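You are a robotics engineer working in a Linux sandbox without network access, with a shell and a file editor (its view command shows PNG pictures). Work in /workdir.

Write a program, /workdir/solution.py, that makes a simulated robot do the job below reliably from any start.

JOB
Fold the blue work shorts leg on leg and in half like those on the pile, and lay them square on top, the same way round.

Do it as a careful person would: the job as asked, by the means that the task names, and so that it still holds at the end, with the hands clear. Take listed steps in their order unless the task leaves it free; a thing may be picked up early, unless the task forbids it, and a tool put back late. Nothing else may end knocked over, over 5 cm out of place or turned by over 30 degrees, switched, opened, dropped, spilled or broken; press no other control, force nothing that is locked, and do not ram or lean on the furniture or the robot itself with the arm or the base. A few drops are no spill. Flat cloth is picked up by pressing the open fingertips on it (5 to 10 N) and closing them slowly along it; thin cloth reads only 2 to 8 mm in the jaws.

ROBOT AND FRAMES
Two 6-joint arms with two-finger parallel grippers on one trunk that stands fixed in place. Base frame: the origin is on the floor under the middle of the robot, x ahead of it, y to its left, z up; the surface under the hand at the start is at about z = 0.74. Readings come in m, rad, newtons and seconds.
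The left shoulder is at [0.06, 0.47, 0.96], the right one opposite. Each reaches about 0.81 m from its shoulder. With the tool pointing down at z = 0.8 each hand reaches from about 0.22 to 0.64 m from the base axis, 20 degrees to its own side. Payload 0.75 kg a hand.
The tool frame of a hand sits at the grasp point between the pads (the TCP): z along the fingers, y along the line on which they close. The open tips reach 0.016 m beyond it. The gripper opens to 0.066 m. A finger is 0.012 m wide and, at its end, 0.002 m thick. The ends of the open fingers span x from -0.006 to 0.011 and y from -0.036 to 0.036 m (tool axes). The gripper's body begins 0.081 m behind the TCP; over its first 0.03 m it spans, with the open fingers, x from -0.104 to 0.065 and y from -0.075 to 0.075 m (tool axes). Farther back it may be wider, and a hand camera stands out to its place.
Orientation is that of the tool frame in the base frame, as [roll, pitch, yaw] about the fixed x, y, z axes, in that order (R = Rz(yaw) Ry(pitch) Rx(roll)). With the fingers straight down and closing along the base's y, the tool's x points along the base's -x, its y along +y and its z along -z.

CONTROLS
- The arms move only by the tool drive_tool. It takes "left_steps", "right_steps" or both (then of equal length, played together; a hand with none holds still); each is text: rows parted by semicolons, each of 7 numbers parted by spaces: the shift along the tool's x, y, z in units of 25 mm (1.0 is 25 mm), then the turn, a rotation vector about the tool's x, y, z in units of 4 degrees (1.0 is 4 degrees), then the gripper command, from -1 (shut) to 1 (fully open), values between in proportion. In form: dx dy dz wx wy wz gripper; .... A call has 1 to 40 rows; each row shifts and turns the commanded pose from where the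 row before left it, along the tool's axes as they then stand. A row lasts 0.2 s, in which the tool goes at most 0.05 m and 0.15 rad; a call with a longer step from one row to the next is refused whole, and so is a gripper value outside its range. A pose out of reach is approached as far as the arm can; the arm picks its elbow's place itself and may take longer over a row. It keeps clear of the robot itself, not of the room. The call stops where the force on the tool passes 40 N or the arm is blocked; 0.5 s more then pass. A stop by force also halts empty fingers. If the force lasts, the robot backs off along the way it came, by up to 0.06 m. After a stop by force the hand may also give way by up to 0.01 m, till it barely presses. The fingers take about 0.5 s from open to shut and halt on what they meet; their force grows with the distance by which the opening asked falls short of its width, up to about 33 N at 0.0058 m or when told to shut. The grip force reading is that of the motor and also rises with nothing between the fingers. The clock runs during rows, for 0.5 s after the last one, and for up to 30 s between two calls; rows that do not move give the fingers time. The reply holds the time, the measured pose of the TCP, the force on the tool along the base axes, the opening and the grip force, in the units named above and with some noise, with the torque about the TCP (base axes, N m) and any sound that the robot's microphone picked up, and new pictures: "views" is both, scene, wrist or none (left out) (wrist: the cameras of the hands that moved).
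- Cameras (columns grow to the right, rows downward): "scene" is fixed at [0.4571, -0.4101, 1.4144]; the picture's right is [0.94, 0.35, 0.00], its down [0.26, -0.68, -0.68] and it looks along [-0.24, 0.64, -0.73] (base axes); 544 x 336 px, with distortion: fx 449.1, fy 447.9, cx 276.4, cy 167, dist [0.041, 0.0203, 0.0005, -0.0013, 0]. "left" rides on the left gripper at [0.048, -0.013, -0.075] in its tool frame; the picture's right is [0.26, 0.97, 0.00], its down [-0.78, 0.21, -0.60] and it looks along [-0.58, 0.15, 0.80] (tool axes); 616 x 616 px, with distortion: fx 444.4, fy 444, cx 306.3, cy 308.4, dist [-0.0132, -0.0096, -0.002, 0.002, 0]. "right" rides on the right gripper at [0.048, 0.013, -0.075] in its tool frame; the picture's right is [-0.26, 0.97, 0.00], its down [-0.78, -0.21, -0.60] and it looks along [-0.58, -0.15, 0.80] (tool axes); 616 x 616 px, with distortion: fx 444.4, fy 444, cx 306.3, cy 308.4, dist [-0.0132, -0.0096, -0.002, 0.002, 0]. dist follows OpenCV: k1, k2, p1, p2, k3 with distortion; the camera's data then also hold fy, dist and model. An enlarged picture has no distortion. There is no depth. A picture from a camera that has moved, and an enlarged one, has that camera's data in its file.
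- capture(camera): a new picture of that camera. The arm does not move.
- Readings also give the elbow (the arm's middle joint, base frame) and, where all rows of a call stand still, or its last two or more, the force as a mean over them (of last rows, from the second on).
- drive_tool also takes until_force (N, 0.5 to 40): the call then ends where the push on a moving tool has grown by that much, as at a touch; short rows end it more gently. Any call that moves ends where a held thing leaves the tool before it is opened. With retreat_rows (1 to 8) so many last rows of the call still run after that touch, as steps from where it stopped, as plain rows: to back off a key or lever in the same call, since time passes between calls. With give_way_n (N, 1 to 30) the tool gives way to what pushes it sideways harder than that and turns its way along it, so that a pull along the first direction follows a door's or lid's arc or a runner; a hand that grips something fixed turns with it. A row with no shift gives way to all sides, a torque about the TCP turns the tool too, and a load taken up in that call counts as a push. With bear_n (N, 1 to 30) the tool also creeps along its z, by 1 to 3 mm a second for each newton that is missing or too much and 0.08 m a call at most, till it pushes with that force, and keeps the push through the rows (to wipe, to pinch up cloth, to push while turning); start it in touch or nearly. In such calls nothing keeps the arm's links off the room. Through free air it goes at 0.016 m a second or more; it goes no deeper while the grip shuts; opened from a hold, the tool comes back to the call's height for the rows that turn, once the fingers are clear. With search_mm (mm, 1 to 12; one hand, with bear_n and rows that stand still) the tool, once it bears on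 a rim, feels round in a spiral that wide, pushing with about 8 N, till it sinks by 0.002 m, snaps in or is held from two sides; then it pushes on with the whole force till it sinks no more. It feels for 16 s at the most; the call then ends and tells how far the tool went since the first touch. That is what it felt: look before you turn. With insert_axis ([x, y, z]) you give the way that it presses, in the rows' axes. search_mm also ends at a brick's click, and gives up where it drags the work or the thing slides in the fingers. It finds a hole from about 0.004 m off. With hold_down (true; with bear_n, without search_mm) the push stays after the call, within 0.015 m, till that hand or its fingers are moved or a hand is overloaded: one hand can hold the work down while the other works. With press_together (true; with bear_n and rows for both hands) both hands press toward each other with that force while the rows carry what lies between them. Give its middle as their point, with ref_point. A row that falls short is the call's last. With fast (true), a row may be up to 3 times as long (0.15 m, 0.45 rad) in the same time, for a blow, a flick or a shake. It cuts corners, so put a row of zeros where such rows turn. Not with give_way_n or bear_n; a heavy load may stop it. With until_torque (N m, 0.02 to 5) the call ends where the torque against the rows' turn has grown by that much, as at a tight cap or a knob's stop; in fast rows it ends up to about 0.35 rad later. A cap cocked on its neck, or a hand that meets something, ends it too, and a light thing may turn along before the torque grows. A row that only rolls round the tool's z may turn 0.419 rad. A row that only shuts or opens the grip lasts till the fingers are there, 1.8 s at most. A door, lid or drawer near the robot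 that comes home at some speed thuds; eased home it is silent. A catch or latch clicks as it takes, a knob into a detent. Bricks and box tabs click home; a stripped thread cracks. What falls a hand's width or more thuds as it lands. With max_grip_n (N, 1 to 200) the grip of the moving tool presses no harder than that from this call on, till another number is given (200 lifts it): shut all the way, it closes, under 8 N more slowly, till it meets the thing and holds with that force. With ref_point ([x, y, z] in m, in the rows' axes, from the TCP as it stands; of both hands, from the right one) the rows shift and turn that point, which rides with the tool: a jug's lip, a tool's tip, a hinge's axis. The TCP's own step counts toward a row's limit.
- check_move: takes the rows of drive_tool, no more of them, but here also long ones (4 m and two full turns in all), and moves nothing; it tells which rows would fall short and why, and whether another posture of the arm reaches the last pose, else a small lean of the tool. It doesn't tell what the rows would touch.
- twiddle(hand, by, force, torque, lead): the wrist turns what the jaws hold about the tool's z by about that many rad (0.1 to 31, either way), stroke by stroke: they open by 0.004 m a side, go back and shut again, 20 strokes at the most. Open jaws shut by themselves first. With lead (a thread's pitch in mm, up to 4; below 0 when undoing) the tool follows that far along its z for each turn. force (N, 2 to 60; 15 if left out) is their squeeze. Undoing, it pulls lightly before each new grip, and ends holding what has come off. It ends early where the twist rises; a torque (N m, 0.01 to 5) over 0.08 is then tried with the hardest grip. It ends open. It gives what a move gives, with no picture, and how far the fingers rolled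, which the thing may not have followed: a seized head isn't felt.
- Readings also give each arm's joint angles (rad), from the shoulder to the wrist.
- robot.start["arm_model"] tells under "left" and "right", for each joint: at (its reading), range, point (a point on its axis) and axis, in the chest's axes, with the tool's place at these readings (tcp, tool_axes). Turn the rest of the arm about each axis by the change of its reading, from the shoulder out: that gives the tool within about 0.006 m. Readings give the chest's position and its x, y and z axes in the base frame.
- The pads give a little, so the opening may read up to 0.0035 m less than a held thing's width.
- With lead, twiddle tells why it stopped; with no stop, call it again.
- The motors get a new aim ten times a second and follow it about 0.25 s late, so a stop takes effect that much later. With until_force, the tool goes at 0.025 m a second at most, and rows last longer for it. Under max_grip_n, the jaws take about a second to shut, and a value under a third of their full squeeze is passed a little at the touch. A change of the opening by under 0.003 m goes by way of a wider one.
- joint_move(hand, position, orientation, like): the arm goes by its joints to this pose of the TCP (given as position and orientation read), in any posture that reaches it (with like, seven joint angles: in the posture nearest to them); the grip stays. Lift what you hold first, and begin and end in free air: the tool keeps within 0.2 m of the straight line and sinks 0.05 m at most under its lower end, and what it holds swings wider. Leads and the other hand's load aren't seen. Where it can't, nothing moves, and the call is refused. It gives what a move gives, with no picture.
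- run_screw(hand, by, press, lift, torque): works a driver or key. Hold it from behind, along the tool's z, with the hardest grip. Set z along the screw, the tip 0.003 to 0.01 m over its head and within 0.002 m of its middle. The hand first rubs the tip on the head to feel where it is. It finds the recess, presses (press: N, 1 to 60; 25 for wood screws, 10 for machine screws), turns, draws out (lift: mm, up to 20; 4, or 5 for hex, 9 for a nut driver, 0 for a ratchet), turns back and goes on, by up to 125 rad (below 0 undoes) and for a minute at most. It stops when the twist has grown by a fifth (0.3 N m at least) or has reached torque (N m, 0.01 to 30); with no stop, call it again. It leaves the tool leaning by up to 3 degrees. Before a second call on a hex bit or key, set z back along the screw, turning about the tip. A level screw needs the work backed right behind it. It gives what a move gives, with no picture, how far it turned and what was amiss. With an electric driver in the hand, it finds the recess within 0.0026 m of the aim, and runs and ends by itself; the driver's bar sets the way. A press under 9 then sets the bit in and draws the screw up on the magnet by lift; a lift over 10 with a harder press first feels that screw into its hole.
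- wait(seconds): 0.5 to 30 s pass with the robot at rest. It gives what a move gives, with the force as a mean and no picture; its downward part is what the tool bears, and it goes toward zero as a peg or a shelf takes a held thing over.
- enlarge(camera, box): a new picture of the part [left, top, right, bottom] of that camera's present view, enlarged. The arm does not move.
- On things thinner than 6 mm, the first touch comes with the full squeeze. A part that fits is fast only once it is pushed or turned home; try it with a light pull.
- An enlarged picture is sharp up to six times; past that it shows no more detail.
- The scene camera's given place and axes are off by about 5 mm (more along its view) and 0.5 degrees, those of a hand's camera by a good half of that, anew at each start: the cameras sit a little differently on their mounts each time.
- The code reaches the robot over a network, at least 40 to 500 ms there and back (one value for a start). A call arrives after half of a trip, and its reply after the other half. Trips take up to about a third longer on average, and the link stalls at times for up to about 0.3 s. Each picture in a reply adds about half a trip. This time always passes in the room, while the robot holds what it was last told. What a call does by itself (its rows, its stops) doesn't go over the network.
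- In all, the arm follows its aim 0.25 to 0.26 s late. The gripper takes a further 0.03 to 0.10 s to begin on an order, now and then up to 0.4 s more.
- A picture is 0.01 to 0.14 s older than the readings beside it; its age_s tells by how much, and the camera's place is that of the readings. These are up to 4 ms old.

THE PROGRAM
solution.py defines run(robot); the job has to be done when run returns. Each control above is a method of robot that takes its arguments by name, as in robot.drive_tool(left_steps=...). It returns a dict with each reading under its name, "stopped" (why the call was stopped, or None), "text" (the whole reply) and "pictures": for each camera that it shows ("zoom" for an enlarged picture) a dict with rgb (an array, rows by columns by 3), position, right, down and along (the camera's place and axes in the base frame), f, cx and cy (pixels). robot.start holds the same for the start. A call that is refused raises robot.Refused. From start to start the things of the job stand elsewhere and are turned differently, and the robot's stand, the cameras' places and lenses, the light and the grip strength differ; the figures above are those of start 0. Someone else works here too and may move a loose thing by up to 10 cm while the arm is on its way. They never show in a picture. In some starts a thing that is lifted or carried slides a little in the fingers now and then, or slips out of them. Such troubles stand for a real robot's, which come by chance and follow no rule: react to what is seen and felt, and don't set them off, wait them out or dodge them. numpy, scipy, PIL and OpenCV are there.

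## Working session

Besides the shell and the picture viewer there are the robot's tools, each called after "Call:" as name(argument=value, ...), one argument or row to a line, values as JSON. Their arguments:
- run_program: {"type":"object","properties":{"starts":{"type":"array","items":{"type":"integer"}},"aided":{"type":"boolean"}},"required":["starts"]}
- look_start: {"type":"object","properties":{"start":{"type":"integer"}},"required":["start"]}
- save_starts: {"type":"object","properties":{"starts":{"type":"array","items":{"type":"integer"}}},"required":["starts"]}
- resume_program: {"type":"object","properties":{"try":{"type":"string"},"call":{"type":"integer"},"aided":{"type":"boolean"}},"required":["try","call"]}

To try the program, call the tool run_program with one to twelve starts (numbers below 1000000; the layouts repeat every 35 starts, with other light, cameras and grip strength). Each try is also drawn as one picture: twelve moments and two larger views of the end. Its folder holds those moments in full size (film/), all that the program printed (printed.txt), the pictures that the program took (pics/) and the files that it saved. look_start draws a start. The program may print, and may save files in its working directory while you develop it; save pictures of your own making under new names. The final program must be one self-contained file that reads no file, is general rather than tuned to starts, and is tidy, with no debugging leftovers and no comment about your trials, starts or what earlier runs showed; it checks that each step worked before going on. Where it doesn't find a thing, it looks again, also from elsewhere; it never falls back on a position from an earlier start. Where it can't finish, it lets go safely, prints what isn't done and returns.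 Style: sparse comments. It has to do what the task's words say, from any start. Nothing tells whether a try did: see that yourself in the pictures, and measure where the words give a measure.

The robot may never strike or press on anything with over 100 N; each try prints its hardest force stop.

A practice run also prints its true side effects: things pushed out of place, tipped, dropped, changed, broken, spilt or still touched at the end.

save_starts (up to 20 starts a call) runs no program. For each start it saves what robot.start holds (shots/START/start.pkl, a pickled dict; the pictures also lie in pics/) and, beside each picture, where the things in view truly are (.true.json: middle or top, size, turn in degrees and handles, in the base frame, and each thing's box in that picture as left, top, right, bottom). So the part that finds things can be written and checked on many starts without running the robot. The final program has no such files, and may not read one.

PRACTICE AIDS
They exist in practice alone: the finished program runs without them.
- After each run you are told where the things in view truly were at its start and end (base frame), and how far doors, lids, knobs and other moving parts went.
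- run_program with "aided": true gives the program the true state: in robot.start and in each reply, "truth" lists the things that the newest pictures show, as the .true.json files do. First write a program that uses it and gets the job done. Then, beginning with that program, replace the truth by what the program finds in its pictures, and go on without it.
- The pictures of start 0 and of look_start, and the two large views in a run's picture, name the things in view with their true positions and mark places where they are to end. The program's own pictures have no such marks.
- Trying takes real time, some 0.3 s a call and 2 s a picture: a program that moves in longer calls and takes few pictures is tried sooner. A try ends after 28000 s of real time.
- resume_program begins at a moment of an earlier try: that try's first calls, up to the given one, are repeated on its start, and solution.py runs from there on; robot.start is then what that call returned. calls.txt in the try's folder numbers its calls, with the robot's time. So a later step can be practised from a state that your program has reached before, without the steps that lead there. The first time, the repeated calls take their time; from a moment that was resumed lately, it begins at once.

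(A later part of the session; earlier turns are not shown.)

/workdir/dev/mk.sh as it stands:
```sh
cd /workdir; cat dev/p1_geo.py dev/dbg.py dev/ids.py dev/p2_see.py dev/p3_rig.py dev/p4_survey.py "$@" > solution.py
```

```bash
cd /workdir; cat v2/c_rig.py v2/e_job.py
```

```text
class Rig:
    """Moves the fingertips to true poses, allowing for the errors that the pictures revealed."""

    def __init__(self, robot):
        self.robot = robot
        self.last = dict(robot.start)
        self.errors = {'scene': np.zeros(6), 'left': np.zeros(12), 'right': np.zeros(12)}
        self.sent = {h: read_pose(self.last, h) for h in HANDS}
        self.opening = {h: 0.066 if self.width(h) > 0.05 else 0.0 for h in HANDS}
        self.shades = {}
        self.pictured = robot.start

    def width(self, hand):
        return self.last[hand + '_width']

    def holds(self, hand):
        return self.opening[hand] == 0 and 0.0008 < self.width(hand) < 0.03

    def correct(self, hand, pose):
        axes, shifts = levers(hand, *pose)
        e = self.errors[hand][6:]
        return pose[0] + e @ shifts, turn(e @ axes) @ pose[1]

    def command(self, hand, pose):
        guess = pose
        for _ in range(2):
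            p, R = self.correct(hand, guess)
            guess = guess[0] + pose[0] - p, turn(rotvec(pose[1] @ R.T @ guess[1]))
        return guess

    def at(self, hand):
        return self.correct(hand, read_pose(self.last, hand))

    def goal(self, hand):
        return self.correct(hand, self.sent[hand])

    def room(self, hand, tip, R):
        return arm(hand, *self.command(hand, (np.asarray(tip, float), R)))[2]

    def lean(self, hand, tip, R, toward=None, most=1.45, need=0.07):
        """The pose tipped as little as brings it within reach."""
        tip = np.asarray(tip, float)
        toward = heading(hand, tip) if toward is None else toward
        best = (-np.inf, R)
        for tilt in sorted(np.arange(-0.72, most, 0.03), key=abs):
            Q = swing(tilt, toward) @ R
            best = max(best, (self.room(hand, tip, Q), Q), key=lambda b: b[0])
            if best[0] >= need:
                break
        if best[0] < 0.02: say('LOW ROOM', hand, tip, round(best[0], 3))  #DBG
        return tip, best[1]

    def views(self, names=None, pile=False):
        return [View(name, self.pictured, self.shades.get(name, np.inf), pile)
                for name in self.pictured['pictures'] if names is None or name in names]

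    def play(self, paths, openings=None, **options):
        """Sends commanded poses row by row; tells whether all of them ran."""
        rows = {h: [] for h in paths}
        for i in range(len(next(iter(paths.values())))):
            pairs = {h: (self.sent[h], path[i]) for h, path in paths.items()}
            count = max(strides(a, b, 0.049, 0.147) for a, b in pairs.values())
            for h, (a, b) in pairs.items():
                if openings and h in openings:
                    self.opening[h] = openings[h][i]
                for k in range(count):
                    (p0, R0), (p, R) = between(a, b, k / count), between(a, b, (k + 1) / count)
                    shift = R0.T @ (p - p0 - TIP * (R[:, 2] - R0[:, 2])) / 0.025
                    grip = np.clip(self.opening[h] / 0.033 - 1, -1, 1)
                    rows[h].append(' '.join(f'{v:.4f}' for v in (*shift, *np.degrees(rotvec(R0.T @ R)) / 4, grip)))
                self.sent[h] = b
        count = len(next(iter(rows.values())))
        for first in range(0, count, 40):
            steps = {h + '_steps': '; '.join(rows[h][first:first + 40]) for h in paths}
            reply = self.robot.drive_tool(**steps, **{k: v for k, v in options.items() if k != 'views' or first + 40 >= count})
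            self.last.update(reply)
            if reply.get('pictures'):
                self.pictured = reply
            note(self, reply, paths)  #DBG
            if reply['stopped'] or 'reach' in reply['text']:
                self.sent.update({h: read_pose(self.last, h) for h in paths})
                return False
        return True

    def go(self, ways, step=0.045, openings=None, rest=0, holding=(), **options):
        """Takes each hand through its list of poses, both in step; breaks off if a holding hand loses the cloth."""
        ways = {h: list(way) for h, way in ways.items()}
        for _ in range(3):
            paths, leg = {h: [] for h in ways}, []
            now = {h: self.goal(h) for h in ways}
            for k in range(max(map(len, ways.values()))):
                to = {h: way[min(k, len(way) - 1)] for h, way in ways.items()}
                count = max(strides(now[h], to[h], step, 0.13) for h in ways)
                leg += [k] * count
                for h in ways:
                    poses = [self.lean(h, *between(now[h], to[h], (i + 1) / count), need=0.04) for i in range(count)]
                    paths[h] += [self.command(h, pose) for pose in poses]
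                now = to
            done = self.play({h: path + path[-1:] * rest for h, path in paths.items()},
                             {h: [w] * (len(leg) + rest) for h, w in (openings or {}).items()}, **options)
            if not all(map(self.holds, holding)):
                raise Slipped
            if done:
                return True
            if 'force' in str(self.last['stopped']):
                break
            reached = np.argmin(sum(np.linalg.norm([p - self.sent[h][0] for p, _ in paths[h]], axis=1) for h in ways))
            ways = {h: way[min(leg[reached] + 1, len(way) - 1):] for h, way in ways.items()}
        return False

    def rebase(self, hand):
        """Takes up the level gap between where the hand was sent and where it came to rest."""
        p, R = self.sent[hand]
        self.sent[hand] = (np.r_[read_pose(self.last, hand)[0][:2], p[2]], R)

    def hover(self, grips, heights, **options):
        self.go({h: [g.pose(z) for z in heights] for h, g in grips.items()}, openings={h: g.opening for h, g in grips.items()}, **options)

    def bearing_on(self, grip, share, force):
        tip, R = pressed(grip.hand, *grip.pose(-0.002, share), force)
        return self.command(grip.hand, (tip - 0.005 * (share > 0) * (2 * grip.sweep - 1) * grip.outward, R))

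    def pinch(self, grips, lift=0.035, **options):
        """From a hover: presses the fingertips on the cloth, closes them and lifts a little."""
        for h in grips:
            self.rebase(h)
        force = {h: g.force for h, g in grips.items()}
        loads = (0, 0, 0.5, 1, 1)
        for _ in range(6):
            begun = {h: np.clip(1 - self.width(h) / g.opening, 0, 1) * (self.width(h) < g.opening - 0.004) for h, g in grips.items()}
            if self.play({h: [self.bearing_on(g, begun[h], load * force[h]) for load in loads] for h, g in grips.items()},
                         {h: [g.width(begun[h])] * len(loads) for h, g in grips.items()}):
                say('   pressed', {h: (((self.at(h)[0] - g.pose(0)[0]) * 1000).round().tolist(), self.last[h + '_force'][2]) for h, g in grips.items()})  #DBG
                if not any(begun.values()):
                    for h, g in grips.items():
                        force[h] += np.clip(0.7 * (g.force - self.last[h + '_force'][2]), -4, 5)
                count = int(np.ceil(max(map(self.width, grips)) / 0.008))
                shares = {h: np.r_[np.linspace(begun[h], 1, count + 1), 1, 1] for h in grips}
                if self.play({h: [self.bearing_on(g, s, force[h]) for s in shares[h]] for h, g in grips.items()},
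                             {h: [g.width(s) for s in shares[h]] for h, g in grips.items()}):
                    break
            if 'force' in str(self.last['stopped']):
                force = {h: 0.75 * f for h, f in force.items()}
            else:
                loads = (1, 1)
        say('   closed', {h: (((self.at(h)[0] - g.pose(0, 1)[0]) * 1000).round().tolist(), self.last[h + '_force'][2], self.width(h)) for h, g in grips.items()})  #DBG
        self.opening.update(dict.fromkeys(grips, 0.0))
        self.play({h: [self.bearing_on(g, 1, 0.3 * force[h])] + [self.command(h, g.pose(z, 1)) for z in np.arange(0.005, lift + 0.01, 0.015)]
                   for h, g in grips.items()}, **options)
        say('   lifted', {h: self.width(h) for h in grips})  #DBG
        return all(map(self.holds, grips))

    def spread(self, grips, force):
        """The reverse of a pinch: the opening fingertips smooth the pleat out."""
        shares = np.r_[1, 1, np.linspace(1, 0, 9), 0]
        self.play({h: [self.bearing_on(g, s, force) for s in shares] for h, g in grips.items()},
                  {h: [g.width(s) for s in shares] for h, g in grips.items()})
        self.go({h: [g.pose(z) for z in (0.015, 0.07)] for h, g in grips.items()}, 0.02, {h: g.opening for h, g in grips.items()})

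    def release(self, hands, opening=0.03, rise=0.07, back=(0, 0, 0), **options):
        self.play({h: [self.sent[h]] * 2 for h in hands}, {h: [opening] * 2 for h in hands})
        self.go({h: [(self.goal(h)[0] + back, self.goal(h)[1]), (self.goal(h)[0] + back + UP * rise, self.goal(h)[1])] for h in hands}, step=0.03, **options)


class Grip:
    """A pinch at the point uv of the cloth; the finger on the side of normal covers the share sweep of the opening."""

    def __init__(self, rig, hand, frame, uv, normal, opening, force, sweep=1.0, level=TABLE, tilt=0.0, roll=0.0):
        self.hand, self.opening, self.force, self.sweep, self.roll = hand, opening, force, sweep, roll
        self.uv = np.asarray(uv, float)
        self.tip = np.r_[place(frame, uv), level]
        near = heading(hand, self.tip)
        best = (-np.inf,)
        for skew, lean in product((0, -0.15, 0.15, -0.3, 0.3), sorted(np.arange(-0.6, 0.87, 0.03), key=lambda t: abs(t - tilt))):
            outward = frame[2] + bearing(normal) + skew
            self.outward = np.r_[unit(outward), 0.0]
            self.upright = tool(near + wrap(2 * (outward + np.pi / 2 - near)) / 2, lean)
            room = min(rig.room(hand, *end) for end in (pressed(hand, *self.pose(0), force + 5), self.pose(0.05, 1)))
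            if room > best[0]:
                best = (room, self.outward, self.upright)
            if room > 0.06:
                break
        self.room, self.outward, self.upright = best
        self.R = self.pose(0, 1)[1]
        say('GRIP', hand, self.tip, round(self.room, 3), 'skew', skew, 'tilt', round(np.degrees(np.arccos(-self.upright[2, 2]))), 'force', force)  #DBG

    def width(self, share):
        return (1 - share) * self.opening

    def pose(self, height, share=0.0):
        width = self.width(share)
        Q = swing(self.roll, bearing(-self.outward))
        R = Q @ self.upright
        lowest = R[:, 0] * (0.0025 - 0.0085 * np.clip(4 * R[2, 0], -1, 1))
        return self.tip + self.outward * self.sweep * width - Q @ self.outward * width / 2 - lowest + UP * height, R


def in_turn(*stations):
    return {h: [station[h] for station in stations] for h in stations[0]}


def let_go(rig):
    """Lowers what is still held, opens the hands and lifts them clear."""
    def level(hand, z):
        tip, R = rig.goal(hand)
        return [rig.lean(hand, np.r_[tip[:2], z(tip[2])], R)]

    held = [h for h in HANDS if rig.holds(h)]
    if held:
        rig.go({h: level(h, lambda z: min(z, PILE_TOP + 0.03)) for h in held}, 0.02)
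    rig.release(HANDS, 0.05, 0.03)
    rig.go({h: level(h, lambda z: max(z, TABLE + 0.2)) for h in HANDS})


def side_point(u, side, bite):
    """A point this far inside a side seam of the flat shorts, and the way out from it."""
    behind, width, ahead = np.interp((u - 0.02, u, u + 0.02), HALF[9:0:-1, 0], HALF[9:0:-1, 1])
    normal = unit(np.arctan2(0.04 * side, behind - ahead))
    return np.array([u, side * width]) - bite * normal, normal


def shift(rig, pose, extra):
    """Draws the flat shorts to where the right hand reaches the left hem. The left hand keeps its hold."""
    end = np.array([0.525, min(-0.125, pose[1] - 0.01), 0.03])
    way = within([0, 0, pose[2]], end[:2] - pose[:2])
    u = np.clip(0.1 * way[0] / max(-way[1], 0.01), -0.15, 0.13)
    grips = {'right': Grip(rig, 'right', pose, *side_point(u, -1, 0.04), 0.054, 10),
             'left': Grip(rig, 'left', pose, *side_point(V['ul'], 1, 0.025 + extra), 0.04 + 2 * extra, 10)}
    if not (approach(rig, grips, FLAT, pose, 0.025) and rig.pinch(grips, 0.02)):
        raise Slipped

    def at(share, z):
        frame = pose + (end - pose) * share
        return {h: rig.lean(h, np.r_[place(frame, g.uv), z if h == 'right' else TABLE + 0.02], g.R) for h, g in grips.items()}

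    rig.go(in_turn(at(0.1, TABLE + 0.08), at(1, TABLE + 0.08), at(1, TABLE + 0.05)), 0.025, holding=HANDS)
    rig.release(['right'])
    return end, grips['left']


def take_hem(rig, pose, attempt):
    """Looks at the left leg and pinches its outer hem corner with the right hand."""
    for x, z in ((0.31, 1.0), (0.33, 1.08)):
        rig.go({'right': [rig.lean('right', (x, -0.06, z), tool(1.4, -0.1))]}, openings={'right': 0.066}, rest=1, views='wrist')
        seen, length = refine(rig.views(), rig.errors, FLAT, pose, keep=lambda uv: (uv[:, 1] > 0) & (uv[:, 0] < 0))
        say('AFTER SHIFT', seen, length, place(seen, (-0.24, 0.317)))  #DBG
        if length > 0.25:
            grip = Grip(rig, 'right', seen, (-0.215 + 0.006 * attempt, 0.298), unit(np.pi + 0.12), 0.04 + 0.008 * attempt, 9)
            rig.hover({'right': grip}, (0.1, 0.025))
            if rig.pinch({'right': grip}, 0.02):
                return seen, grip
            rig.release(['right'], 0.04)
            return seen, None
    raise GiveUp('the left hem was not found')


def fold(rig, pose, waist):
    """Raises the left half, draws the shorts back within reach, and lays that half on the other."""
    for attempt in range(3):
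        pose, hem = take_hem(rig, pose, attempt)
        if hem:
            break
    else:
        raise GiveUp('the left hem could not be picked up')
    grips = {'left': waist, 'right': hem}
    span = np.linalg.norm(waist.uv - hem.uv) + 0.006

    def at(frame, shape, tilt=None):
        tips = []
        for grip, stretch in ((waist, V['ls']), (hem, V['rs'])):
            v, z = shape(grip.uv[1])
            tips.append(np.r_[place(frame, (grip.uv[0], v if v > 0 else v * stretch)), TABLE + 0.012 + z])
        left, right = tips
        for _ in range(8):
            gap = (span / np.linalg.norm(left - right) - 1) * (left - right) * [0.5, 0.5, 0]
            left += gap
            right -= gap
            right[0] = max(right[0], 0.205)
            dx, _, dz = right - SHOULDER['right']
            right[1] = min(right[1], SHOULDER['right'][1] + np.sqrt(0.76 ** 2 - dx ** 2 - dz ** 2))
            while np.linalg.norm((left - SHOULDER['left'])[:2]) > 0.738:
                left[:2] += 0.002 * unit(frame[2] + np.pi / 2)
        return {'left': rig.lean('left', left, turn(UP * (frame[2] - pose[2])) @ waist.R),
                'right': rig.lean('right', right, hem.R if tilt is None else tool(np.pi / 2 + frame[2], tilt))}

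    def hang(a, extra=0.0):
        return lambda s: (a * np.arcsinh((s + extra) / a) - extra, np.hypot(a, s + extra) - a)

    def arc(q):
        return lambda s: (-q * s, s * np.interp(q, (0, 0.12, 0.2, 0.45, 0.72, 0.88, 1), (0.96, 0.84, 0.78, 0.58, 0.36, 0.19, 0.02)))

    def follow(views, frame):
        return refine(views, rig.errors, STRIP, frame, keep=lambda uv: uv[:, 1] < -0.06, gates=(0.05, 0.03, 0.015, 0.008))[0]

    back = np.array([0.43, 0.21, 0.15])
    rig.go(in_turn(at(pose, hang(0.6)), at(pose, hang(0.15)), at(0.6 * pose + 0.4 * back, hang(0.085, 0.15)), at(back, hang(0.085, 0.15))),
           0.025, holding=HANDS)
    frame = back + [-0.01, -0.02, 0.17]
    rig.go(in_turn(at(frame, hang(0.05, 0.05)), at(frame, arc(0)), at(frame, arc(0.12)), at(frame, arc(0.2))), 0.03, holding=HANDS, views='wrist')
    views = rig.views(['left'])
    frame = follow(views, frame)
    say('TOP', frame, {h: rig.width(h) for h in HANDS})  #DBG
    rig.go(in_turn(at(frame, arc(0.45), 0.1), at(frame, arc(0.72), -0.35)), 0.03, views='wrist')
    frame = follow(views + rig.views(), frame)
    say('LATE', frame)  #DBG
    rig.go(in_turn(at(frame, arc(0.88), V['tilt'] - 0.3), at(frame, arc(1), V['tilt'])), 0.025)
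    say('PLACED', {h: (within(frame, rig.at(h)[0][:2]), grips[h].uv, rig.width(h)) for h in HANDS})  #DBG
    rig.release(['right'], 0.05, back=np.r_[-0.022 * unit(frame[2]), 0])
    rig.release(['left'])
    return frame


def leg_on_leg(rig, pose):
    for attempt in range(4):
        try:
            strip, amiss, _ = locate(rig, FOLDED, fold(rig, *shift(rig, pose, 0.003 * attempt)))
            mark('strip', strip, 2)  #DBG
            if amiss > 0.006:
                raise GiveUp('the legs do not lie on each other')
            return strip
        except Slipped:
            let_go(rig)
            pose, amiss, _ = locate(rig, FLAT, pose)
            if amiss > 0.01:
                raise GiveUp('the shorts slipped and no longer lie flat')
    raise GiveUp('the shorts could not be picked up')


def lay_site(pile, ends):
    """Where to lay the halved shorts: beside the pile, in reach, and facing the way they will be drawn."""
    outline = place(pile, PILE)
    angle = min(0.5 * pile[2] - 0.06, -0.02)
    least = 0.265 - place([0, 0, angle], ends)[:, 0].min()
    for far in np.arange(0.3, 0.8, 0.01):
        x, y = place(pile, ON_PILE + [0, far])
        for x in np.arange(min(max(x, least), 0.43), max(least, min(x - 0.02, 0.41)) - 0.001, -0.01):
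            site = np.array([x, y, angle])
            laid = place(site + [0, 0, 0.08], BUNDLE)
            reach = np.linalg.norm(place(site, ends[0] + [(0, 0), (0.24, 0)]) - SHOULDER['left'][:2], axis=1)
            if (reach < (0.68, 0.75)).all() and min(offset(laid, outline)[0].min(), offset(outline, laid)[0].min()) > 0.045:
                return site
    return np.array([0.38, 0.14, angle])


def hang_and_lay(rig, grips, pose, pile):
    """Lifts the shorts by the crease till both halves hang together, and lays them down legs first."""
    ends = np.array([(CREASE, g.uv[1] + taut) for g, taut in zip(grips.values(), (0.003, -0.003))])
    site = lay_site(pile, ends + [0.02, 0])
    say('LAY AT', site, 'pile', pile)  #DBG

    def at(frame, u, z):
        return {h: rig.lean(h, np.r_[place(frame, end + [u, 0]), TABLE + z], turn(UP * (frame[2] - pose[2])) @ g.R)
                for (h, g), end in zip(grips.items(), ends)}

    rig.go(in_turn(at(pose, grips['left'].uv[0] - CREASE, 0.27), at(site, 0.26, 0.27), at(site, 0.26, 0.25)), 0.025, rest=2)
    rig.go(in_turn(at(site, 0.2, 0.185), at(site, 0.125, 0.12), at(site, 0.04, 0.05), at(site, 0.02, 0.024)), 0.02)
    rig.release(HANDS)
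    return site + [0, 0, 0.08]


def locate_bundle(rig, near):
    found = locate(rig, BUNDLE, near, TABLE + 0.012, lambda uv: uv[:, 1] > -0.2)
    mark('bundle' + str(len(KEEP['looks']) - 1), found[0], 2)  #DBG
    return found


def in_half(rig, strip, pile):
    across = dict(zip(HANDS, (SEAM - 0.025, V['hv'])))
    for attempt in range(3):
        grips = {h: Grip(rig, h, strip, (CREASE, v), (1, 0), 0.066, 15, 0.5, tilt=0.3) for h, v in across.items()}
        if approach(rig, grips, FOLDED, strip, 0.035):
            if rig.pinch(grips, 0.065) and min(map(rig.width, HANDS)) > 0.004 - 0.001 * attempt:
                break
            rig.spread(grips, 6)
        strip = locate(rig, FOLDED, strip)[0]
    else:
        raise GiveUp('the shorts could not be picked up by the middle')
    bundle, amiss, views = locate_bundle(rig, hang_and_lay(rig, grips, strip, pile))
    for _ in range(2):
        if amiss < 0.003:
            break
        grips = {h: Grip(rig, h, bundle, edge_near(rig, views, bundle, (0.02, v), (-1, 0)) + [0.03, 0], (-1, 0), 0.05, 12, tilt=0.3)
                 for h, v in across.items()}
        rig.hover(grips, (0.12, 0.045))
        if rig.pinch(grips):
            bundle = hang_and_lay(rig, grips, bundle, pile)
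        else:
            let_go(rig)
        bundle, amiss, views = locate_bundle(rig, bundle)
    if amiss > 0.006:
        raise GiveUp('the shorts do not lie neatly in half')
    return bundle, views


def trailed(pose, uv, path):
    """The angle into which the shorts trail as their point uv is drawn along the path."""
    ahead = bearing(DRAG - uv)
    axle = place(pose, uv + TRAIL * unit(ahead))
    for point in path:
        axle = point + TRAIL * unit(bearing(axle - point))
    return wrap(bearing(axle - path[-1]) - ahead)


def tow_path(pose, uv, target):
    """A bowed path that leaves the shorts at the target's angle."""
    a, b = place(pose, uv), place(target, uv)
    t = np.linspace(0, 1, 41)[:, None]
    most = min(0.09, 0.25 * np.linalg.norm(b - a))
    paths = [a + (b - a) * t + bow * np.sin(np.pi * t ** 1.3) * unit(target[2]) for bow in np.linspace(-most, most, 37)]
    return min(paths, key=lambda path: abs(trailed(pose, uv, path) - target[2]) + 20 * max(0.29 - path[:, 0].min(), 0))


def tow(rig, pose, grip, target):
    """Draws the shorts onto the pile by their side while the left hand's camera follows them."""
    first, uv = pose[2], grip.uv + [0, 0.028]
    held = uv

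    def at(point, z, angle):
        return rig.lean('right', np.r_[point, z], turn(UP * (angle - first)) @ grip.R)

    for left in (0.3, 0.18, 0.09, 0):
        if left and np.linalg.norm(place(pose, uv) - place(target, uv)) < left + 0.06:
            continue
        path = tow_path(pose, uv, target)
        path = path[np.linalg.norm(path - path[-1], axis=1) >= left]
        angle = trailed(pose, uv, path)
        KEEP.setdefault('tows', []).append((pose, uv, path, len(KEEP['pics'])))  #DBG
        pose = np.r_[path[-1] - place([0, 0, angle], uv), angle]
        say('TOW', path[0], path[-1], 'expect', pose, 'target', target)  #DBG
        rig.go({'right': [at(point, TABLE + V['h'], angle) for point in path[:0:-4][::-1]],
                'left': [sight(rig, 'left', place(pose, (0.1, -0.1)), 0.4)]}, 0.025, rest=1, holding=['right'], views='wrist')
        if left:
            seen, length = refine(rig.views(['left']), rig.errors, BUNDLE, pose, TABLE + 0.014, lambda q: q[:, 1] > -0.12)
            tip = rig.at('right')[0][:2]
            say('SEEN', seen, length, 'uv', within(seen, tip), rig.width('right'))  #DBG
            KEEP.setdefault('seen', []).append((seen, length, tip))  #DBG
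            if length > 0.25:
                angle, uv = seen[2], np.clip(within(seen, tip), held - (0.03, 0.02), held + 0.03)
            pose = np.r_[tip - place([0, 0, angle], uv), angle]
    rest = Grip(rig, 'right', target, held + [0, -0.005], (0, -1), 0.066, 5, level=PILE_TOP + V['level'], roll=V['roll'])
    rig.go({'right': [rest.pose(0.015, 1)]}, 0.02)
    rig.spread({'right': rest}, V['press'])


def stack(rig, pose, views, pile):
    for attempt in range(4):
        rig.go({'left': [sight(rig, 'left', place(pose, (0.08, 0.03)), 0.4)]})
        pile = find_pile(rig, pile[:2])
        target = np.r_[place(pile, ON_PILE), pile[2]]
        KEEP['target'] = target; KEEP['on'] = ON_PILE  #DBG
        edge = edge_near(rig, views, pose, (V['u'], -0.3), (0, -1))
        grips = {'right': Grip(rig, 'right', pose, edge + [0.004 * attempt, V['in'] + 0.003 * attempt], (0, -1), 0.062, V['tf'], 0.5)}
        if approach(rig, grips, BUNDLE, pose, 0.035):
            if rig.pinch(grips, 0.02):
                rig.go({'right': [(np.r_[place(pose, grips['right'].uv + [0, 0.025]), TABLE + 0.06], grips['right'].R)]}, 0.02, rest=2, views='wrist')
                say('   raised', rig.width('right'))  #DBG
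            # Both legs in the jaws read about twice as much as one.
            if rig.width('right') > 0.0058 - 0.0007 * attempt:
                tow(rig, pose, grips['right'], target)
                return target
            rig.go({'right': [grips['right'].pose(0.015, 1)]}, 0.02)
            rig.spread(grips, 6)
        pose, _, views = locate_bundle(rig, pose)
    raise GiveUp('the folded shorts could not be picked up')


def inspect(rig, target):
    rig.go({'left': [rig.lean('left', (0.35, 0.2, 1.05), tool(-0.7))]})
    views = [view for step in ((-0.1, 0), (0, 0.1), (0, -0.1)) for view in look_down(rig, place(target, CENTRE + step))]
    mark('target', target, 3)  #DBG
    z = PILE_TOP + 0.012
    plan = plan_view(views, rig.errors, z)
    pose, length = refine(views, rig.errors, BUNDLE, target, z, lambda uv: uv[:, 1] > -0.22)
    covered, bare, beyond = agreement(plan, BUNDLE, pose, 0.02)
    KEEP['final'] = pose  #DBG
    off, turned = np.linalg.norm(place(pose, CENTRE) - place(target, CENTRE)), np.degrees(pose[2] - target[2])
    say('FINAL', within(target, place(pose, CENTRE)) - CENTRE, round(turned, 1), length, np.array([covered, bare, beyond]) * 1e4)  #DBG
    if covered < 0.05 or bare + beyond > 0.005 or off > 0.035 or abs(turned) > 12:
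        raise GiveUp(f'the shorts do not lie neat and square on the pile ({off * 100:.1f} cm off, turned {turned:.0f} degrees)')
    print(f'Done: the shorts lie on the pile, {off * 100:.1f} cm off and turned {turned:.0f} degrees.')


def run(robot):
    rig = Rig(robot)
    variant(robot)  #DBG
    try:
        flat = survey(rig)
        pile = find_pile(rig, SHOULDER['right'][:2] + [0.35, -0.05])
        strip = leg_on_leg(rig, flat)
        bundle, views = in_half(rig, strip, pile)
        inspect(rig, stack(rig, bundle, views, pile))
    except (GiveUp, Slipped, robot.Refused) as trouble:
        print('Not done:', trouble)
        say('NOT DONE', repr(trouble))  #DBG
        let_go(rig)
    finally: dump()  #DBG
```

View /workdir/pics/m.png

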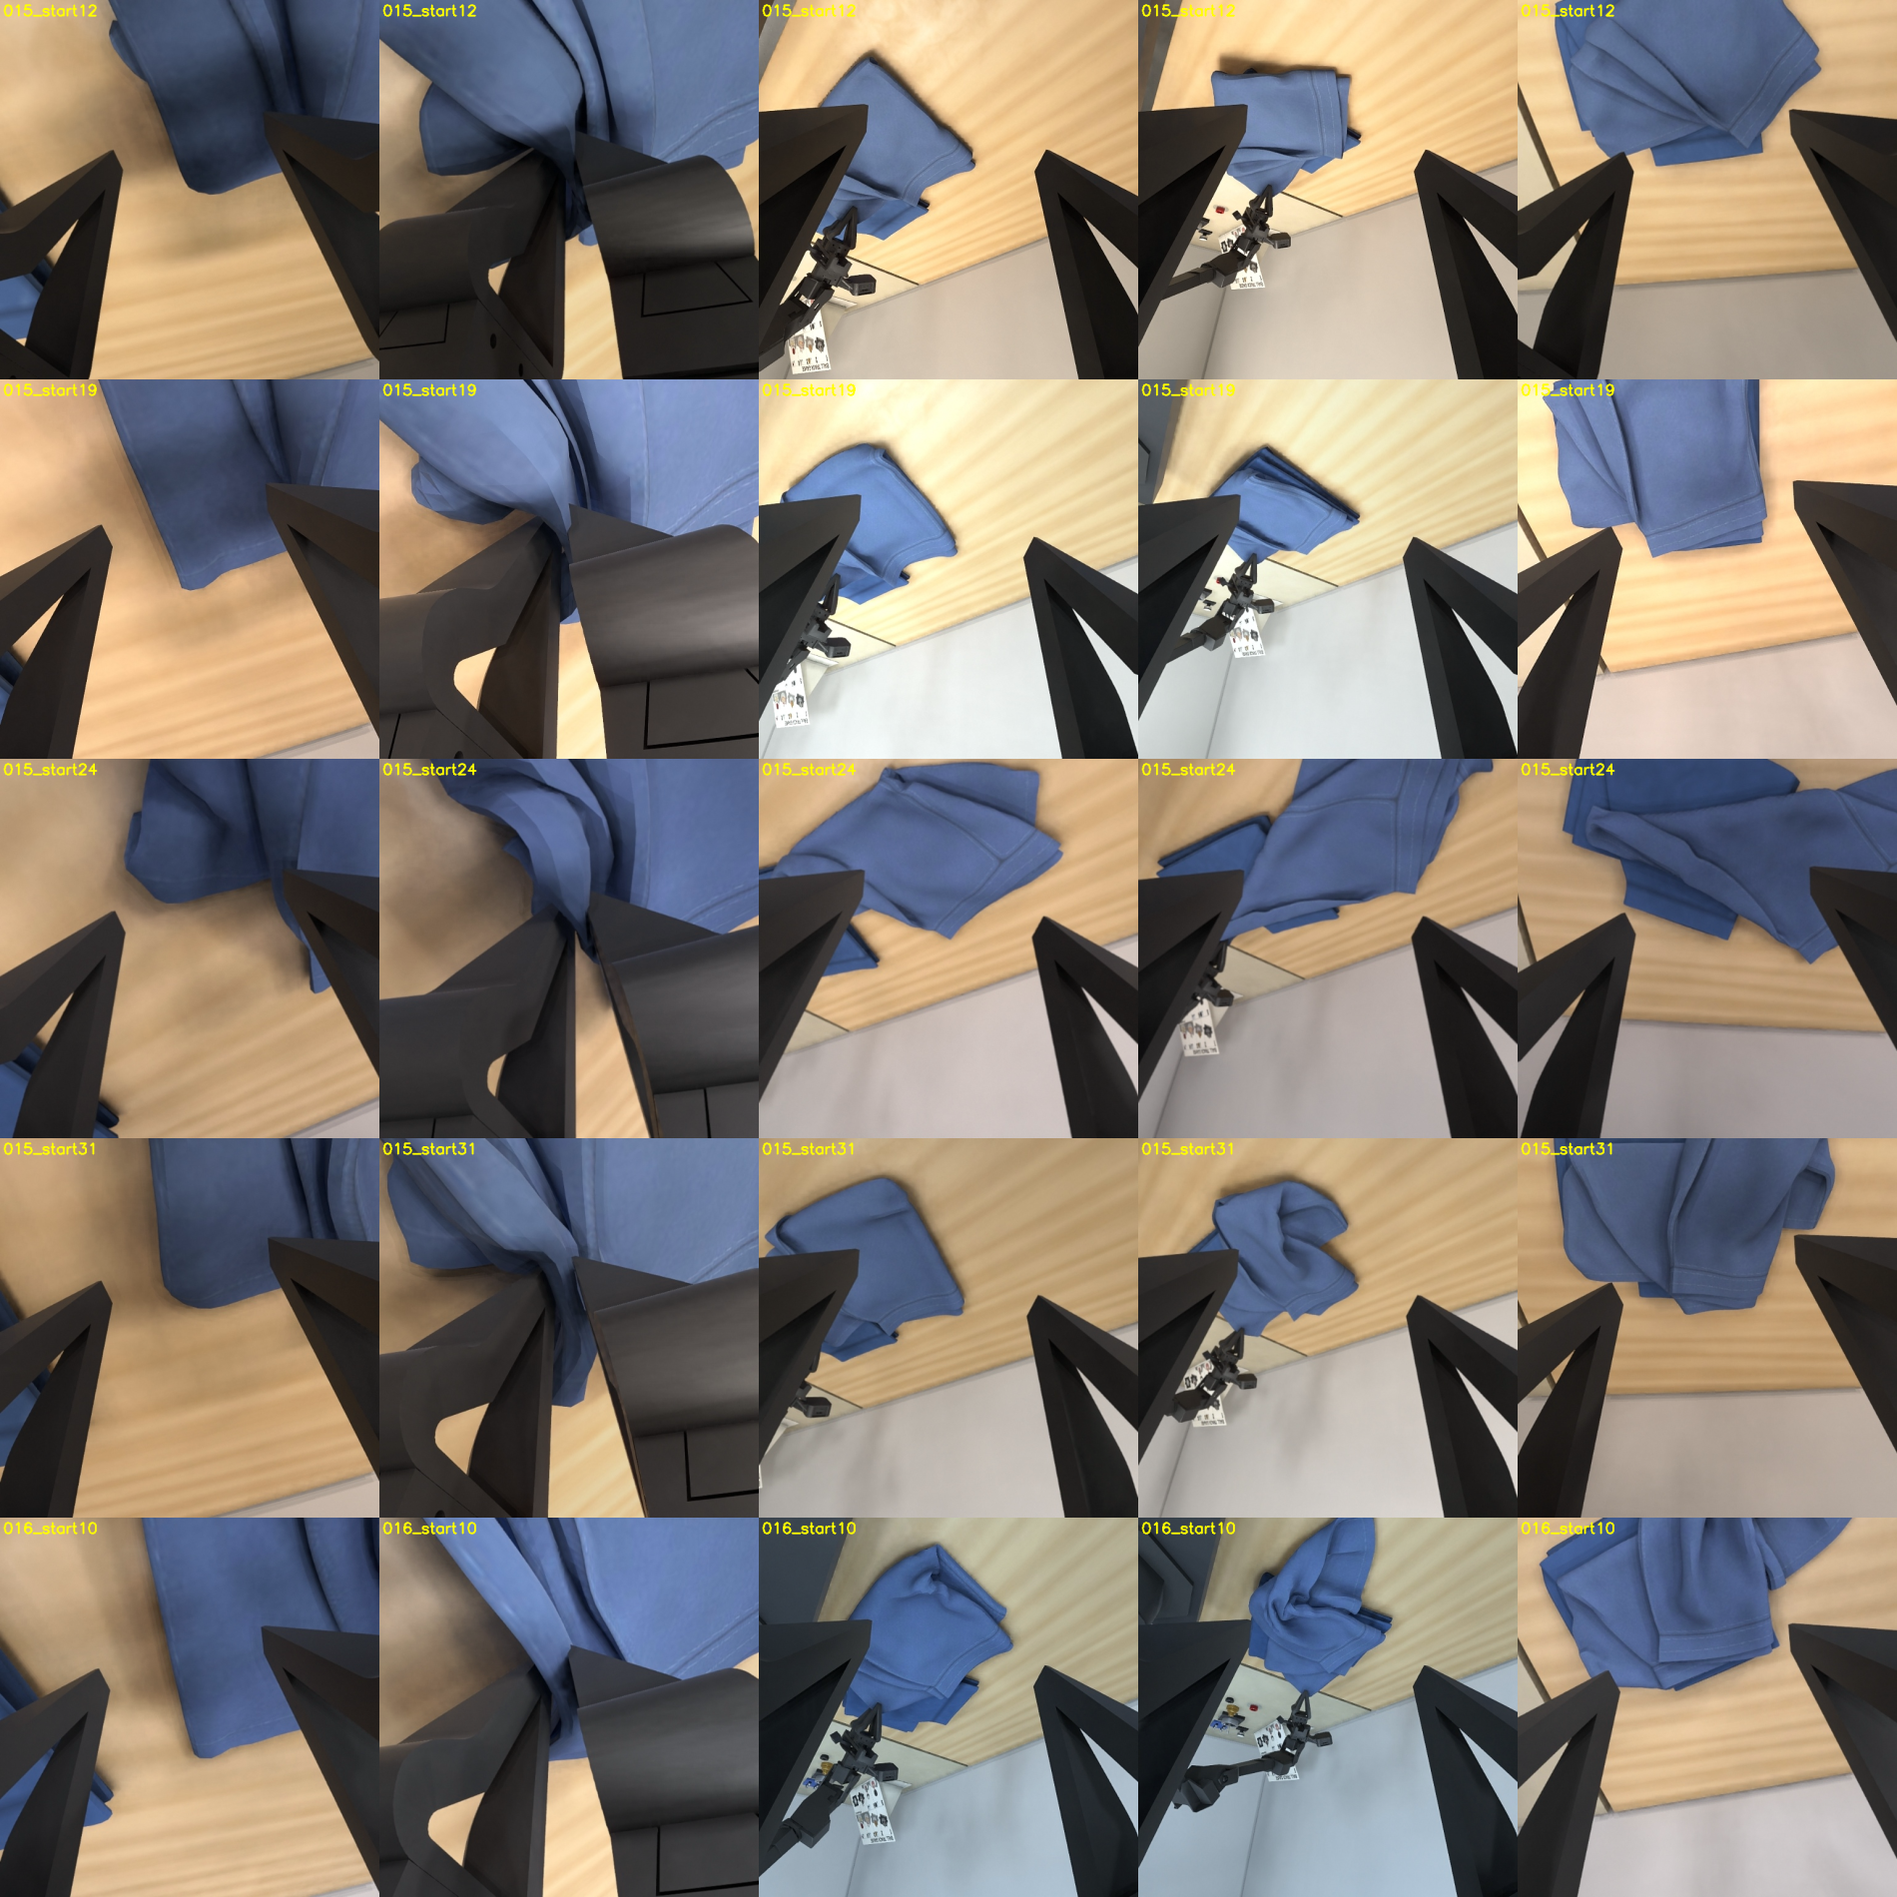

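```bash
cd /workdir; cat v2/b_see.py v2/d_look.py; cat dev/dbg.py; cat v2/mk.sh
```

```text
class View:
    """A picture, split into the shorts (or the pile, a deeper blue) and their ground, with the rays to the edge."""

    def __init__(self, name, reply, shade=np.inf, pile=False):
        pic = reply['pictures'][name]
        self.name = name
        self.origin = np.array(pic['position'], float)
        self.axes = np.array([pic['right'], pic['down'], pic['along']], float).T
        self.K = np.array([[pic['f'], 0, pic['cx']], [0, pic.get('fy', pic['f']), pic['cy']], [0, 0, 1]])
        self.dist = np.array(pic.get('dist', np.zeros(5)), float)
        if name in HANDS:
            self.tip, self.R = read_pose(reply, name)
            self.levers = levers(name, self.tip, self.R)
        red, _, blue = cv2.split(cv2.GaussianBlur(pic['rgb'].astype('f4'), (0, 0), 1.0) + 4)
        self.hue = hue = np.log(blue / red)
        wood = ((hue < -0.06) & (red > 100)) | ((hue < 0.08) & (red > 200))
        deep = (hue > shade + 0.095) & (blue > 50)
        pale = (hue > 0.25) & (blue > 50) & ~deep
        box = np.ones((3, 3), 'u1')
        cloth, table = [cv2.morphologyEx(m.astype('u1'), cv2.MORPH_OPEN, box, iterations=2)
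                        for m in ((deep, wood) if pile else (pale, wood | deep))]
        self.label = cloth.astype('f4') - table
        to_cloth, to_table = [cv2.distanceTransform(1 - m, cv2.DIST_L2, 3) for m in (cloth, table)]
        own = (to_cloth <= to_table).astype('u1')
        rows, cols = np.nonzero((own > cv2.erode(own, box)) & (to_cloth + to_table < 7))
        soft = cv2.GaussianBlur(own.astype('f4'), (0, 0), 2.0)
        out = -np.stack([cv2.Sobel(soft, -1, 1, 0)[rows, cols], cv2.Sobel(soft, -1, 0, 1)[rows, cols]], 1)
        out /= np.linalg.norm(out, axis=1, keepdims=True) + 1e-9
        pixels = np.stack([cols, rows], 1) + 0.5 * out
        self.rays, self.next = self.cast(pixels), self.cast(pixels + out[:, ::-1] * [1, -1])

    def cast(self, pixels):
        if not len(pixels):
            return np.zeros((0, 3))
        flat = cv2.undistortPoints(np.asarray(pixels, float).reshape(-1, 1, 2), self.K, self.dist).reshape(-1, 2)
        return np.c_[flat, np.ones(len(flat))]

    def camera(self, errors):
        """errors[name]: the mount's turn and shift, then the joints' offsets."""
        e = errors[self.name]
        if self.name not in HANDS:
            return self.origin + self.axes @ e[3:6], turn(e[:3]) @ self.axes
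        Q = turn(e[6:] @ self.levers[0])
        origin = self.tip + e[6:] @ self.levers[1] + Q @ (self.origin - self.tip + self.R @ e[3:6])
        return origin, Q @ turn(self.R @ e[:3]) @ self.axes

    def land(self, errors, rays, z):
        origin, axes = self.camera(errors)
        d = rays @ axes.T
        return origin[:2] + d[:, :2] * ((z - origin[2]) / np.minimum(d[:, 2], -1e-3))[:, None]

    def edge(self, errors, z):
        """Edge points on the level z, their outward normals, and their rays."""
        points = self.land(errors, self.rays, z)
        along = self.land(errors, self.next, z) - points
        normals = along[:, ::-1] * [1, -1] / (np.linalg.norm(along, axis=1, keepdims=True) + 1e-12)
        origin, _ = self.camera(errors)
        ok = np.linalg.norm(points - origin[:2], axis=1) < 2.2 * (origin[2] - z)
        _, first = np.unique(np.round(points[ok] / 0.006), axis=0, return_index=True)
        keep = np.flatnonzero(ok)[first]
        return points[keep], normals[keep], self.rays[keep]

    def sample(self, errors, image, xy, z):
        """The image's values at a grid of places; zero where it doesn't show them."""
        origin, axes = self.camera(errors)
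        d = (np.concatenate([xy, np.full(xy.shape[:-1] + (1,), z)], -1) - origin) @ axes
        x, y = d[..., 0] / np.maximum(d[..., 2], 1e-3), d[..., 1] / np.maximum(d[..., 2], 1e-3)
        r2 = np.minimum(x * x + y * y, 1.3)
        k1, k2, p1, p2 = self.dist[:4]
        s = 1 + k1 * r2 + k2 * r2 * r2
        u = self.K[0, 2] + self.K[0, 0] * (x * s + 2 * p1 * x * y + p2 * (r2 + 2 * x * x))
        v = self.K[1, 2] + self.K[1, 1] * (y * s + p1 * (r2 + 2 * y * y) + 2 * p2 * x * y)
        return cv2.remap(image, np.where(r2 < 1.3, u, -9).astype('f4'), v.astype('f4'), cv2.INTER_NEAREST)


CELL = 0.005
GRID = np.stack(np.meshgrid(np.arange(0.0, 1.0, CELL), np.arange(-1.0, 0.8, CELL), indexing='ij'), -1)


def offset(points, outline):
    """Distance of each point outside the outline, and the outward normal there."""
    step = np.roll(outline, -1, 0) - outline
    rel = points[:, None] - outline
    rel = rel - np.clip((rel * step).sum(2) / (step * step).sum(1), 0, 1)[..., None] * step
    normals = step[:, ::-1] * [1, -1] / np.linalg.norm(step, axis=1, keepdims=True)
    across = (rel * normals).sum(2)
    far = np.hypot(rel[..., 0], rel[..., 1])
    near, each = (far - 1e-4 * np.abs(across)).argmin(1), np.arange(len(points))
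    return far[each, near] * np.sign(across[each, near]), normals[near]


def plan_view(views, errors, z=TABLE):
    """The table from above: 1 cloth, -1 bare, 0 unseen."""
    seen = np.array([v.sample(errors, v.label, GRID, z) for v in views])
    return seen.sum(0) / np.maximum(np.abs(seen).sum(0), 1)


def search(plan, outline, angles, allowed=None):
    """The pose at which the outline best covers cloth and is ringed by bare table."""
    best = (-np.inf, None)
    n = int(np.linalg.norm(outline, axis=1).max() / CELL) + 8
    for angle in angles:
        inside = np.zeros((2 * n + 1, 2 * n + 1), 'u1')
        cv2.fillPoly(inside, [np.round(8 * (place([0, 0, angle], outline)[:, ::-1] / CELL + n)).astype('i4')], 1, shift=3)
        ring = cv2.dilate(inside, cv2.getStructuringElement(cv2.MORPH_ELLIPSE, (13, 13))) - inside
        score = cv2.filter2D(plan.astype('f4'), -1, inside.astype('f4') - ring, borderType=cv2.BORDER_CONSTANT)
        if allowed is not None:
            score[~allowed] = -np.inf
        i = np.unravel_index(score.argmax(), score.shape)
        if score[i] > best[0]:
            best = (score[i], np.array([*GRID[i], angle]))
    return best[1]


def matched(points, normals, outline, pose, gate):
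    gap, out = offset(points, place(pose, outline))
    return (np.abs(gap) < gate) & ((normals * out).sum(1) > 0.6), gap, out


def calibrate(views, pose):
    """Fits the flat shorts' pose together with the errors of the cameras and the joints."""
    spread = {'scene': np.array([0.009] * 3 + [0.005, 0.005, 0.008])}
    spread.update({h: np.array([0.005] * 3 + [0.003] * 3 + [0.01, 0.01, 0.01, 0.035, 0.035, 0.05]) for h in HANDS})
    scale = np.concatenate([[0.1] * 3, *spread.values()])
    start = np.concatenate([pose, np.zeros(len(scale) - 3)])

    def unpack(x):
        x = start + x * scale
        return x[:3], dict(zip(spread, np.split(x[3:], [6, 18])))

    x, z = np.zeros(len(scale)), TABLE + 0.003
    for gate in (0.06, 0.045, 0.03, 0.02, 0.012, 0.008, 0.006):
        pose, errors = unpack(x)
        pairs = []
        for view in views:
            points, normals, rays = view.edge(errors, z)
            ok, gap, out = matched(points, normals, FLAT, pose, gate)
            pairs.append((view, rays[ok], within(pose, points[ok] - gap[ok, None] * out[ok]), within([0, 0, pose[2]], out[ok])))

        def gaps(x):
            pose, errors = unpack(x)
            return np.concatenate([((within(pose, v.land(errors, rays, z)) - foot) * out).sum(1) for v, rays, foot, out in pairs])

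        for _ in range(2):
            r = gaps(x)
            J = np.array([gaps(x + 1e-3 * e) - r for e in np.eye(len(x))]).T / 1e-3
            weight = 1 / (1 + (3 * r / gate) ** 2) / 0.006 ** 2
            x = x - np.linalg.solve(J.T @ (J * weight[:, None]) + np.eye(len(x)), J.T @ (weight * r) + x)
    return unpack(x)


def refine(views, errors, outline, pose, z=TABLE + 0.003, keep=None, gates=(0.04, 0.025, 0.015, 0.008)):
    """Moves the outline onto the edges seen; also gives the length of edge that fits."""
    points, normals = [np.vstack(part) for part in zip(*[v.edge(errors, z)[:2] for v in views])]
    start = pose = np.array(pose, float)
    for gate in np.repeat(gates, 3):
        ok, gap, out = matched(points, normals, outline, pose, gate)
        if keep is not None:
            ok &= keep(within(pose, points))
        arms = points[ok] - pose[:2]
        J = np.c_[out[ok], arms[:, 0] * out[ok, 1] - arms[:, 1] * out[ok, 0]]
        weight = 1 / (1 + (3 * gap[ok] / gate) ** 2)
        prior = np.diag([0.02, 0.02, 0.001])
        pose = pose + np.linalg.solve(J.T @ (J * weight[:, None]) + prior, J.T @ (weight * gap[ok]) + prior @ (start - pose))
    return pose, 0.02 * len(np.unique(np.round(points[ok] / 0.02), axis=0))


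def depth_in(outline, pose):
    """How far each cell of the plan lies inside the outline."""
    inside = np.zeros(GRID.shape[:2], 'u1')
    cv2.fillPoly(inside, [np.round(8 * (place(pose, outline) - GRID[0, 0])[:, ::-1] / CELL).astype('i4')], 1, shift=3)
    return CELL * (cv2.distanceTransform(inside, cv2.DIST_L2, 3) - cv2.distanceTransform(1 - inside, cv2.DIST_L2, 3))


def agreement(plan, outline, pose, slack=0.015):
    """Areas: cloth seen inside the outline, table seen inside it, cloth seen just outside it."""
    depth = depth_in(outline, pose)
    rim = (depth < -slack) & (depth > -slack - 0.02)
    return np.array([((plan > 0.5) & (depth > 0)).sum(), ((plan < -0.5) & (depth > slack)).sum(), ((plan > 0.5) & rim).sum()]) * CELL ** 2



def outlook(rig, x, y, z, yaw, tilt, middle=0.0):
    """Both hands look at the table from mirrored poses."""
    ways = {h: [rig.lean(h, (x, middle + s * y, z), tool(s * yaw, tilt))] for h, s in zip(HANDS, (1, -1))}
    rig.go(ways, openings=dict.fromkeys(HANDS, 0.066), rest=1, views='wrist')
    return rig.views()


def sight(rig, hand, spot, height):
    """The pose from which the hand's camera sees this spot clear of its fingers."""
    out = heading(hand, spot)
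    for back in np.arange(min(0.06, np.linalg.norm(spot - SHOULDER[hand][:2]) - 0.25), 0.6, 0.02):
        R = tool(out, np.arctan2(back, height) - 0.3)
        tip = np.r_[spot - back * unit(out), TABLE + height] + R @ [-0.048, 0, 0.091]
        if rig.room(hand, tip, R) > 0.07:
            break
    return tip, R


def look_down(rig, spot, pile=False):
    rig.go({'right': [sight(rig, 'right', spot, 0.47)]}, openings={'right': 0.066}, rest=1, views='wrist')
    return rig.views(pile=pile)


def survey(rig):
    """Finds the flat shorts, and from them the errors of the arms and cameras and the cloth's shade."""
    views = rig.views()
    for attempt in range(3):
        for x, y, z, yaw, tilt in ((0.36, 0.2, 1.08, -0.7, -0.25), (0.5, 0.15, 1.02, 0.0, -0.35),
                                   (0.33, 0.3, 1.05, -1.4, 0.0), (0.3, 0.16, 0.92, -0.5, 0.3)):
            views += outlook(rig, x, y, z + 0.03 * attempt, yaw, tilt)
        pose, errors = calibrate(views, search(plan_view(views, rig.errors), FLAT, np.arange(-0.6, 0.61, 0.1)))
        covered = agreement(plan_view(views, errors), FLAT, pose)[0]
        worst = max(agreement(plan_view([v], errors), FLAT, pose, 0.01)[1] for v in views if v.name in HANDS)
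        say('SURVEY', pose, covered, worst, np.degrees(errors['left'][6:]).round(1), np.degrees(errors['right'][6:]).round(1))  #DBG
        if covered > 0.18 and worst < 0.0015:
            rig.errors = errors
            inner = depth_in(FLAT, pose) > 0.02
            for hand in HANDS:
                hues = np.concatenate([v.sample(errors, v.hue * (v.label > 0), GRID, TABLE)[inner] for v in views if v.name == hand])
                rig.shades[hand] = np.median(hues[hues > 0])
            KEEP['shades'] = rig.shades  #DBG
            return pose
        views = []
    raise GiveUp('the flat shorts were not found')


def find_pile(rig, guess):
    z = PILE_TOP - 0.012
    views = []
    for step in ((-0.05, 0), (-0.05, 0), (0, -0.12), (0, 0.1), (0.1, 0)):
        views = views[-2:] + look_down(rig, guess + step, pile=True)
        plan = plan_view(views, rig.errors, z)
        pile, length = refine(views, rig.errors, PILE, search(plan, PILE, np.arange(-0.8, 0.81, 0.1)), z)
        covered, bare, _ = agreement(plan, PILE, pile)
        say('PILE', pile, length, covered, bare)  #DBG
        if bare < 0.002 and covered > 0.03:
            if length > 0.7:
                return pile
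            guess = pile[:2]
    raise GiveUp('the pile was not found')


def locate(rig, outline, near, z=TABLE + 0.003, keep=None):
    """Looks for the shorts in this shape: their pose, the area that is amiss with it, and the views."""
    for attempt in range(2):
        x, y = place(near, (outline.min(0) + outline.max(0)) / 2)
        x, y, rise = np.clip(x, 0.34, 0.5), np.clip(y, -0.22, 0.15), 0.05 * attempt
        views = (outlook(rig, x - 0.085, 0.195, 1.07 + rise, -0.8, -0.22, y + 0.015)
                 + outlook(rig, x + 0.015, 0.145, 1.03 + rise, 0.0, -0.35, y + 0.04))
        plan = plan_view(views, rig.errors, z)
        near, length = refine(views, rig.errors, outline, search(plan, outline, near[2] + np.arange(-0.3, 0.31, 0.1)), z, keep)
        covered, bare, beyond = agreement(plan, outline, near)
        say('LOCATE', len(outline), near, length, np.array([covered, bare, beyond]) * 1e4)  #DBG
        if covered + bare > 0.7 * cv2.contourArea(outline.astype('f4')):
            return near, bare + beyond, views
    raise GiveUp('the shorts were lost from sight')


def approach(rig, grips, outline, pose, height):
    """Brings the open hands over their grips, unless the cloth proves to have moved."""
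    rig.hover(grips, (0.12,), rest=1, views='wrist')
    _, bare, beyond = agreement(plan_view(rig.views(), rig.errors, TABLE + 0.005), outline, pose, 0.03)
    say('APPROACH', bare * 1e4, beyond * 1e4)  #DBG
    if bare + beyond > 0.002:
        return False
    rig.hover(grips, (height,))
    return True


def edge_near(rig, views, pose, point, outward):
    """The point of the cloth's edge, as seen, that lies in or out from the given one."""
    found = []
    for view in views:
        points, normals, _ = view.edge(rig.errors, TABLE + 0.005)
        out, across = within([*point, bearing(outward)], within(pose, points)).T
        facing = within([0, 0, pose[2]], normals) @ outward > 0.6
        found += list(out[facing & (np.abs(across) < 0.035) & (np.abs(out) < 0.08)])
    say('EDGE', len(found), point, np.round(np.percentile(found, [10, 50, 90]), 3) if found else None)  #DBG
    return np.add(point, np.multiply(outward, np.median(found) if len(found) > 4 else 0))

import pickle, time
np.set_printoptions(precision=3, suppress=True, linewidth=170)
LOG = open('log.txt', 'w'); CALLS = []; KEEP = {}
def say(*a): print(*a, file=LOG, flush=True)
def note(rig, reply, paths):
    import inspect
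    tag = next(f.function for f in inspect.stack(0)[2:] if f.function not in ('go', 'hover', 'play', '<dictcomp>'))
    CALLS.append((tag, {k: v for k, v in reply.items() if k != 'pictures'}))
    for l in reply['text'].split('\n'):
        if any(w in l for w in ('reach', 'stop', 'sound', 'left the')): say('   !!', l[:150])
    for h in paths:
        p, R = rig.at(h)
        say(f"#{len(CALLS)} [{reply['time_s']:.1f}] {tag} {h[0]} p={p} e={((p - rig.goal(h)[0]) * 1000).round()} tilt={np.degrees(np.arccos(-R[2, 2])):.0f} F={reply[h + '_force']} w={reply[h + '_width']}")
    if reply.get('pictures'):
        KEEP.setdefault('pics', []).append((len(CALLS), tag, {**{k: v for k, v in reply.items() if k != 'pictures'}, 'pictures': {n: {**p, 'rgb': cv2.imencode('.jpg', p['rgb'], [1, 96])[1]} for n, p in reply['pictures'].items()}}))
    KEEP['errors'] = rig.errors
def dump():
    pickle.dump((CALLS, KEEP), open('log.pkl', 'wb'))
def mark(name, pose, n): KEEP.setdefault('looks', {})[name] = (pose, list(range(len(KEEP['pics']) - n, len(KEEP['pics']))))
cd /workdir; cat v2/a_geo.py dev/dbg.py v2/var.py v2/b_see.py v2/c_rig.py v2/d_look.py v2/e_job.py > solution.py
```

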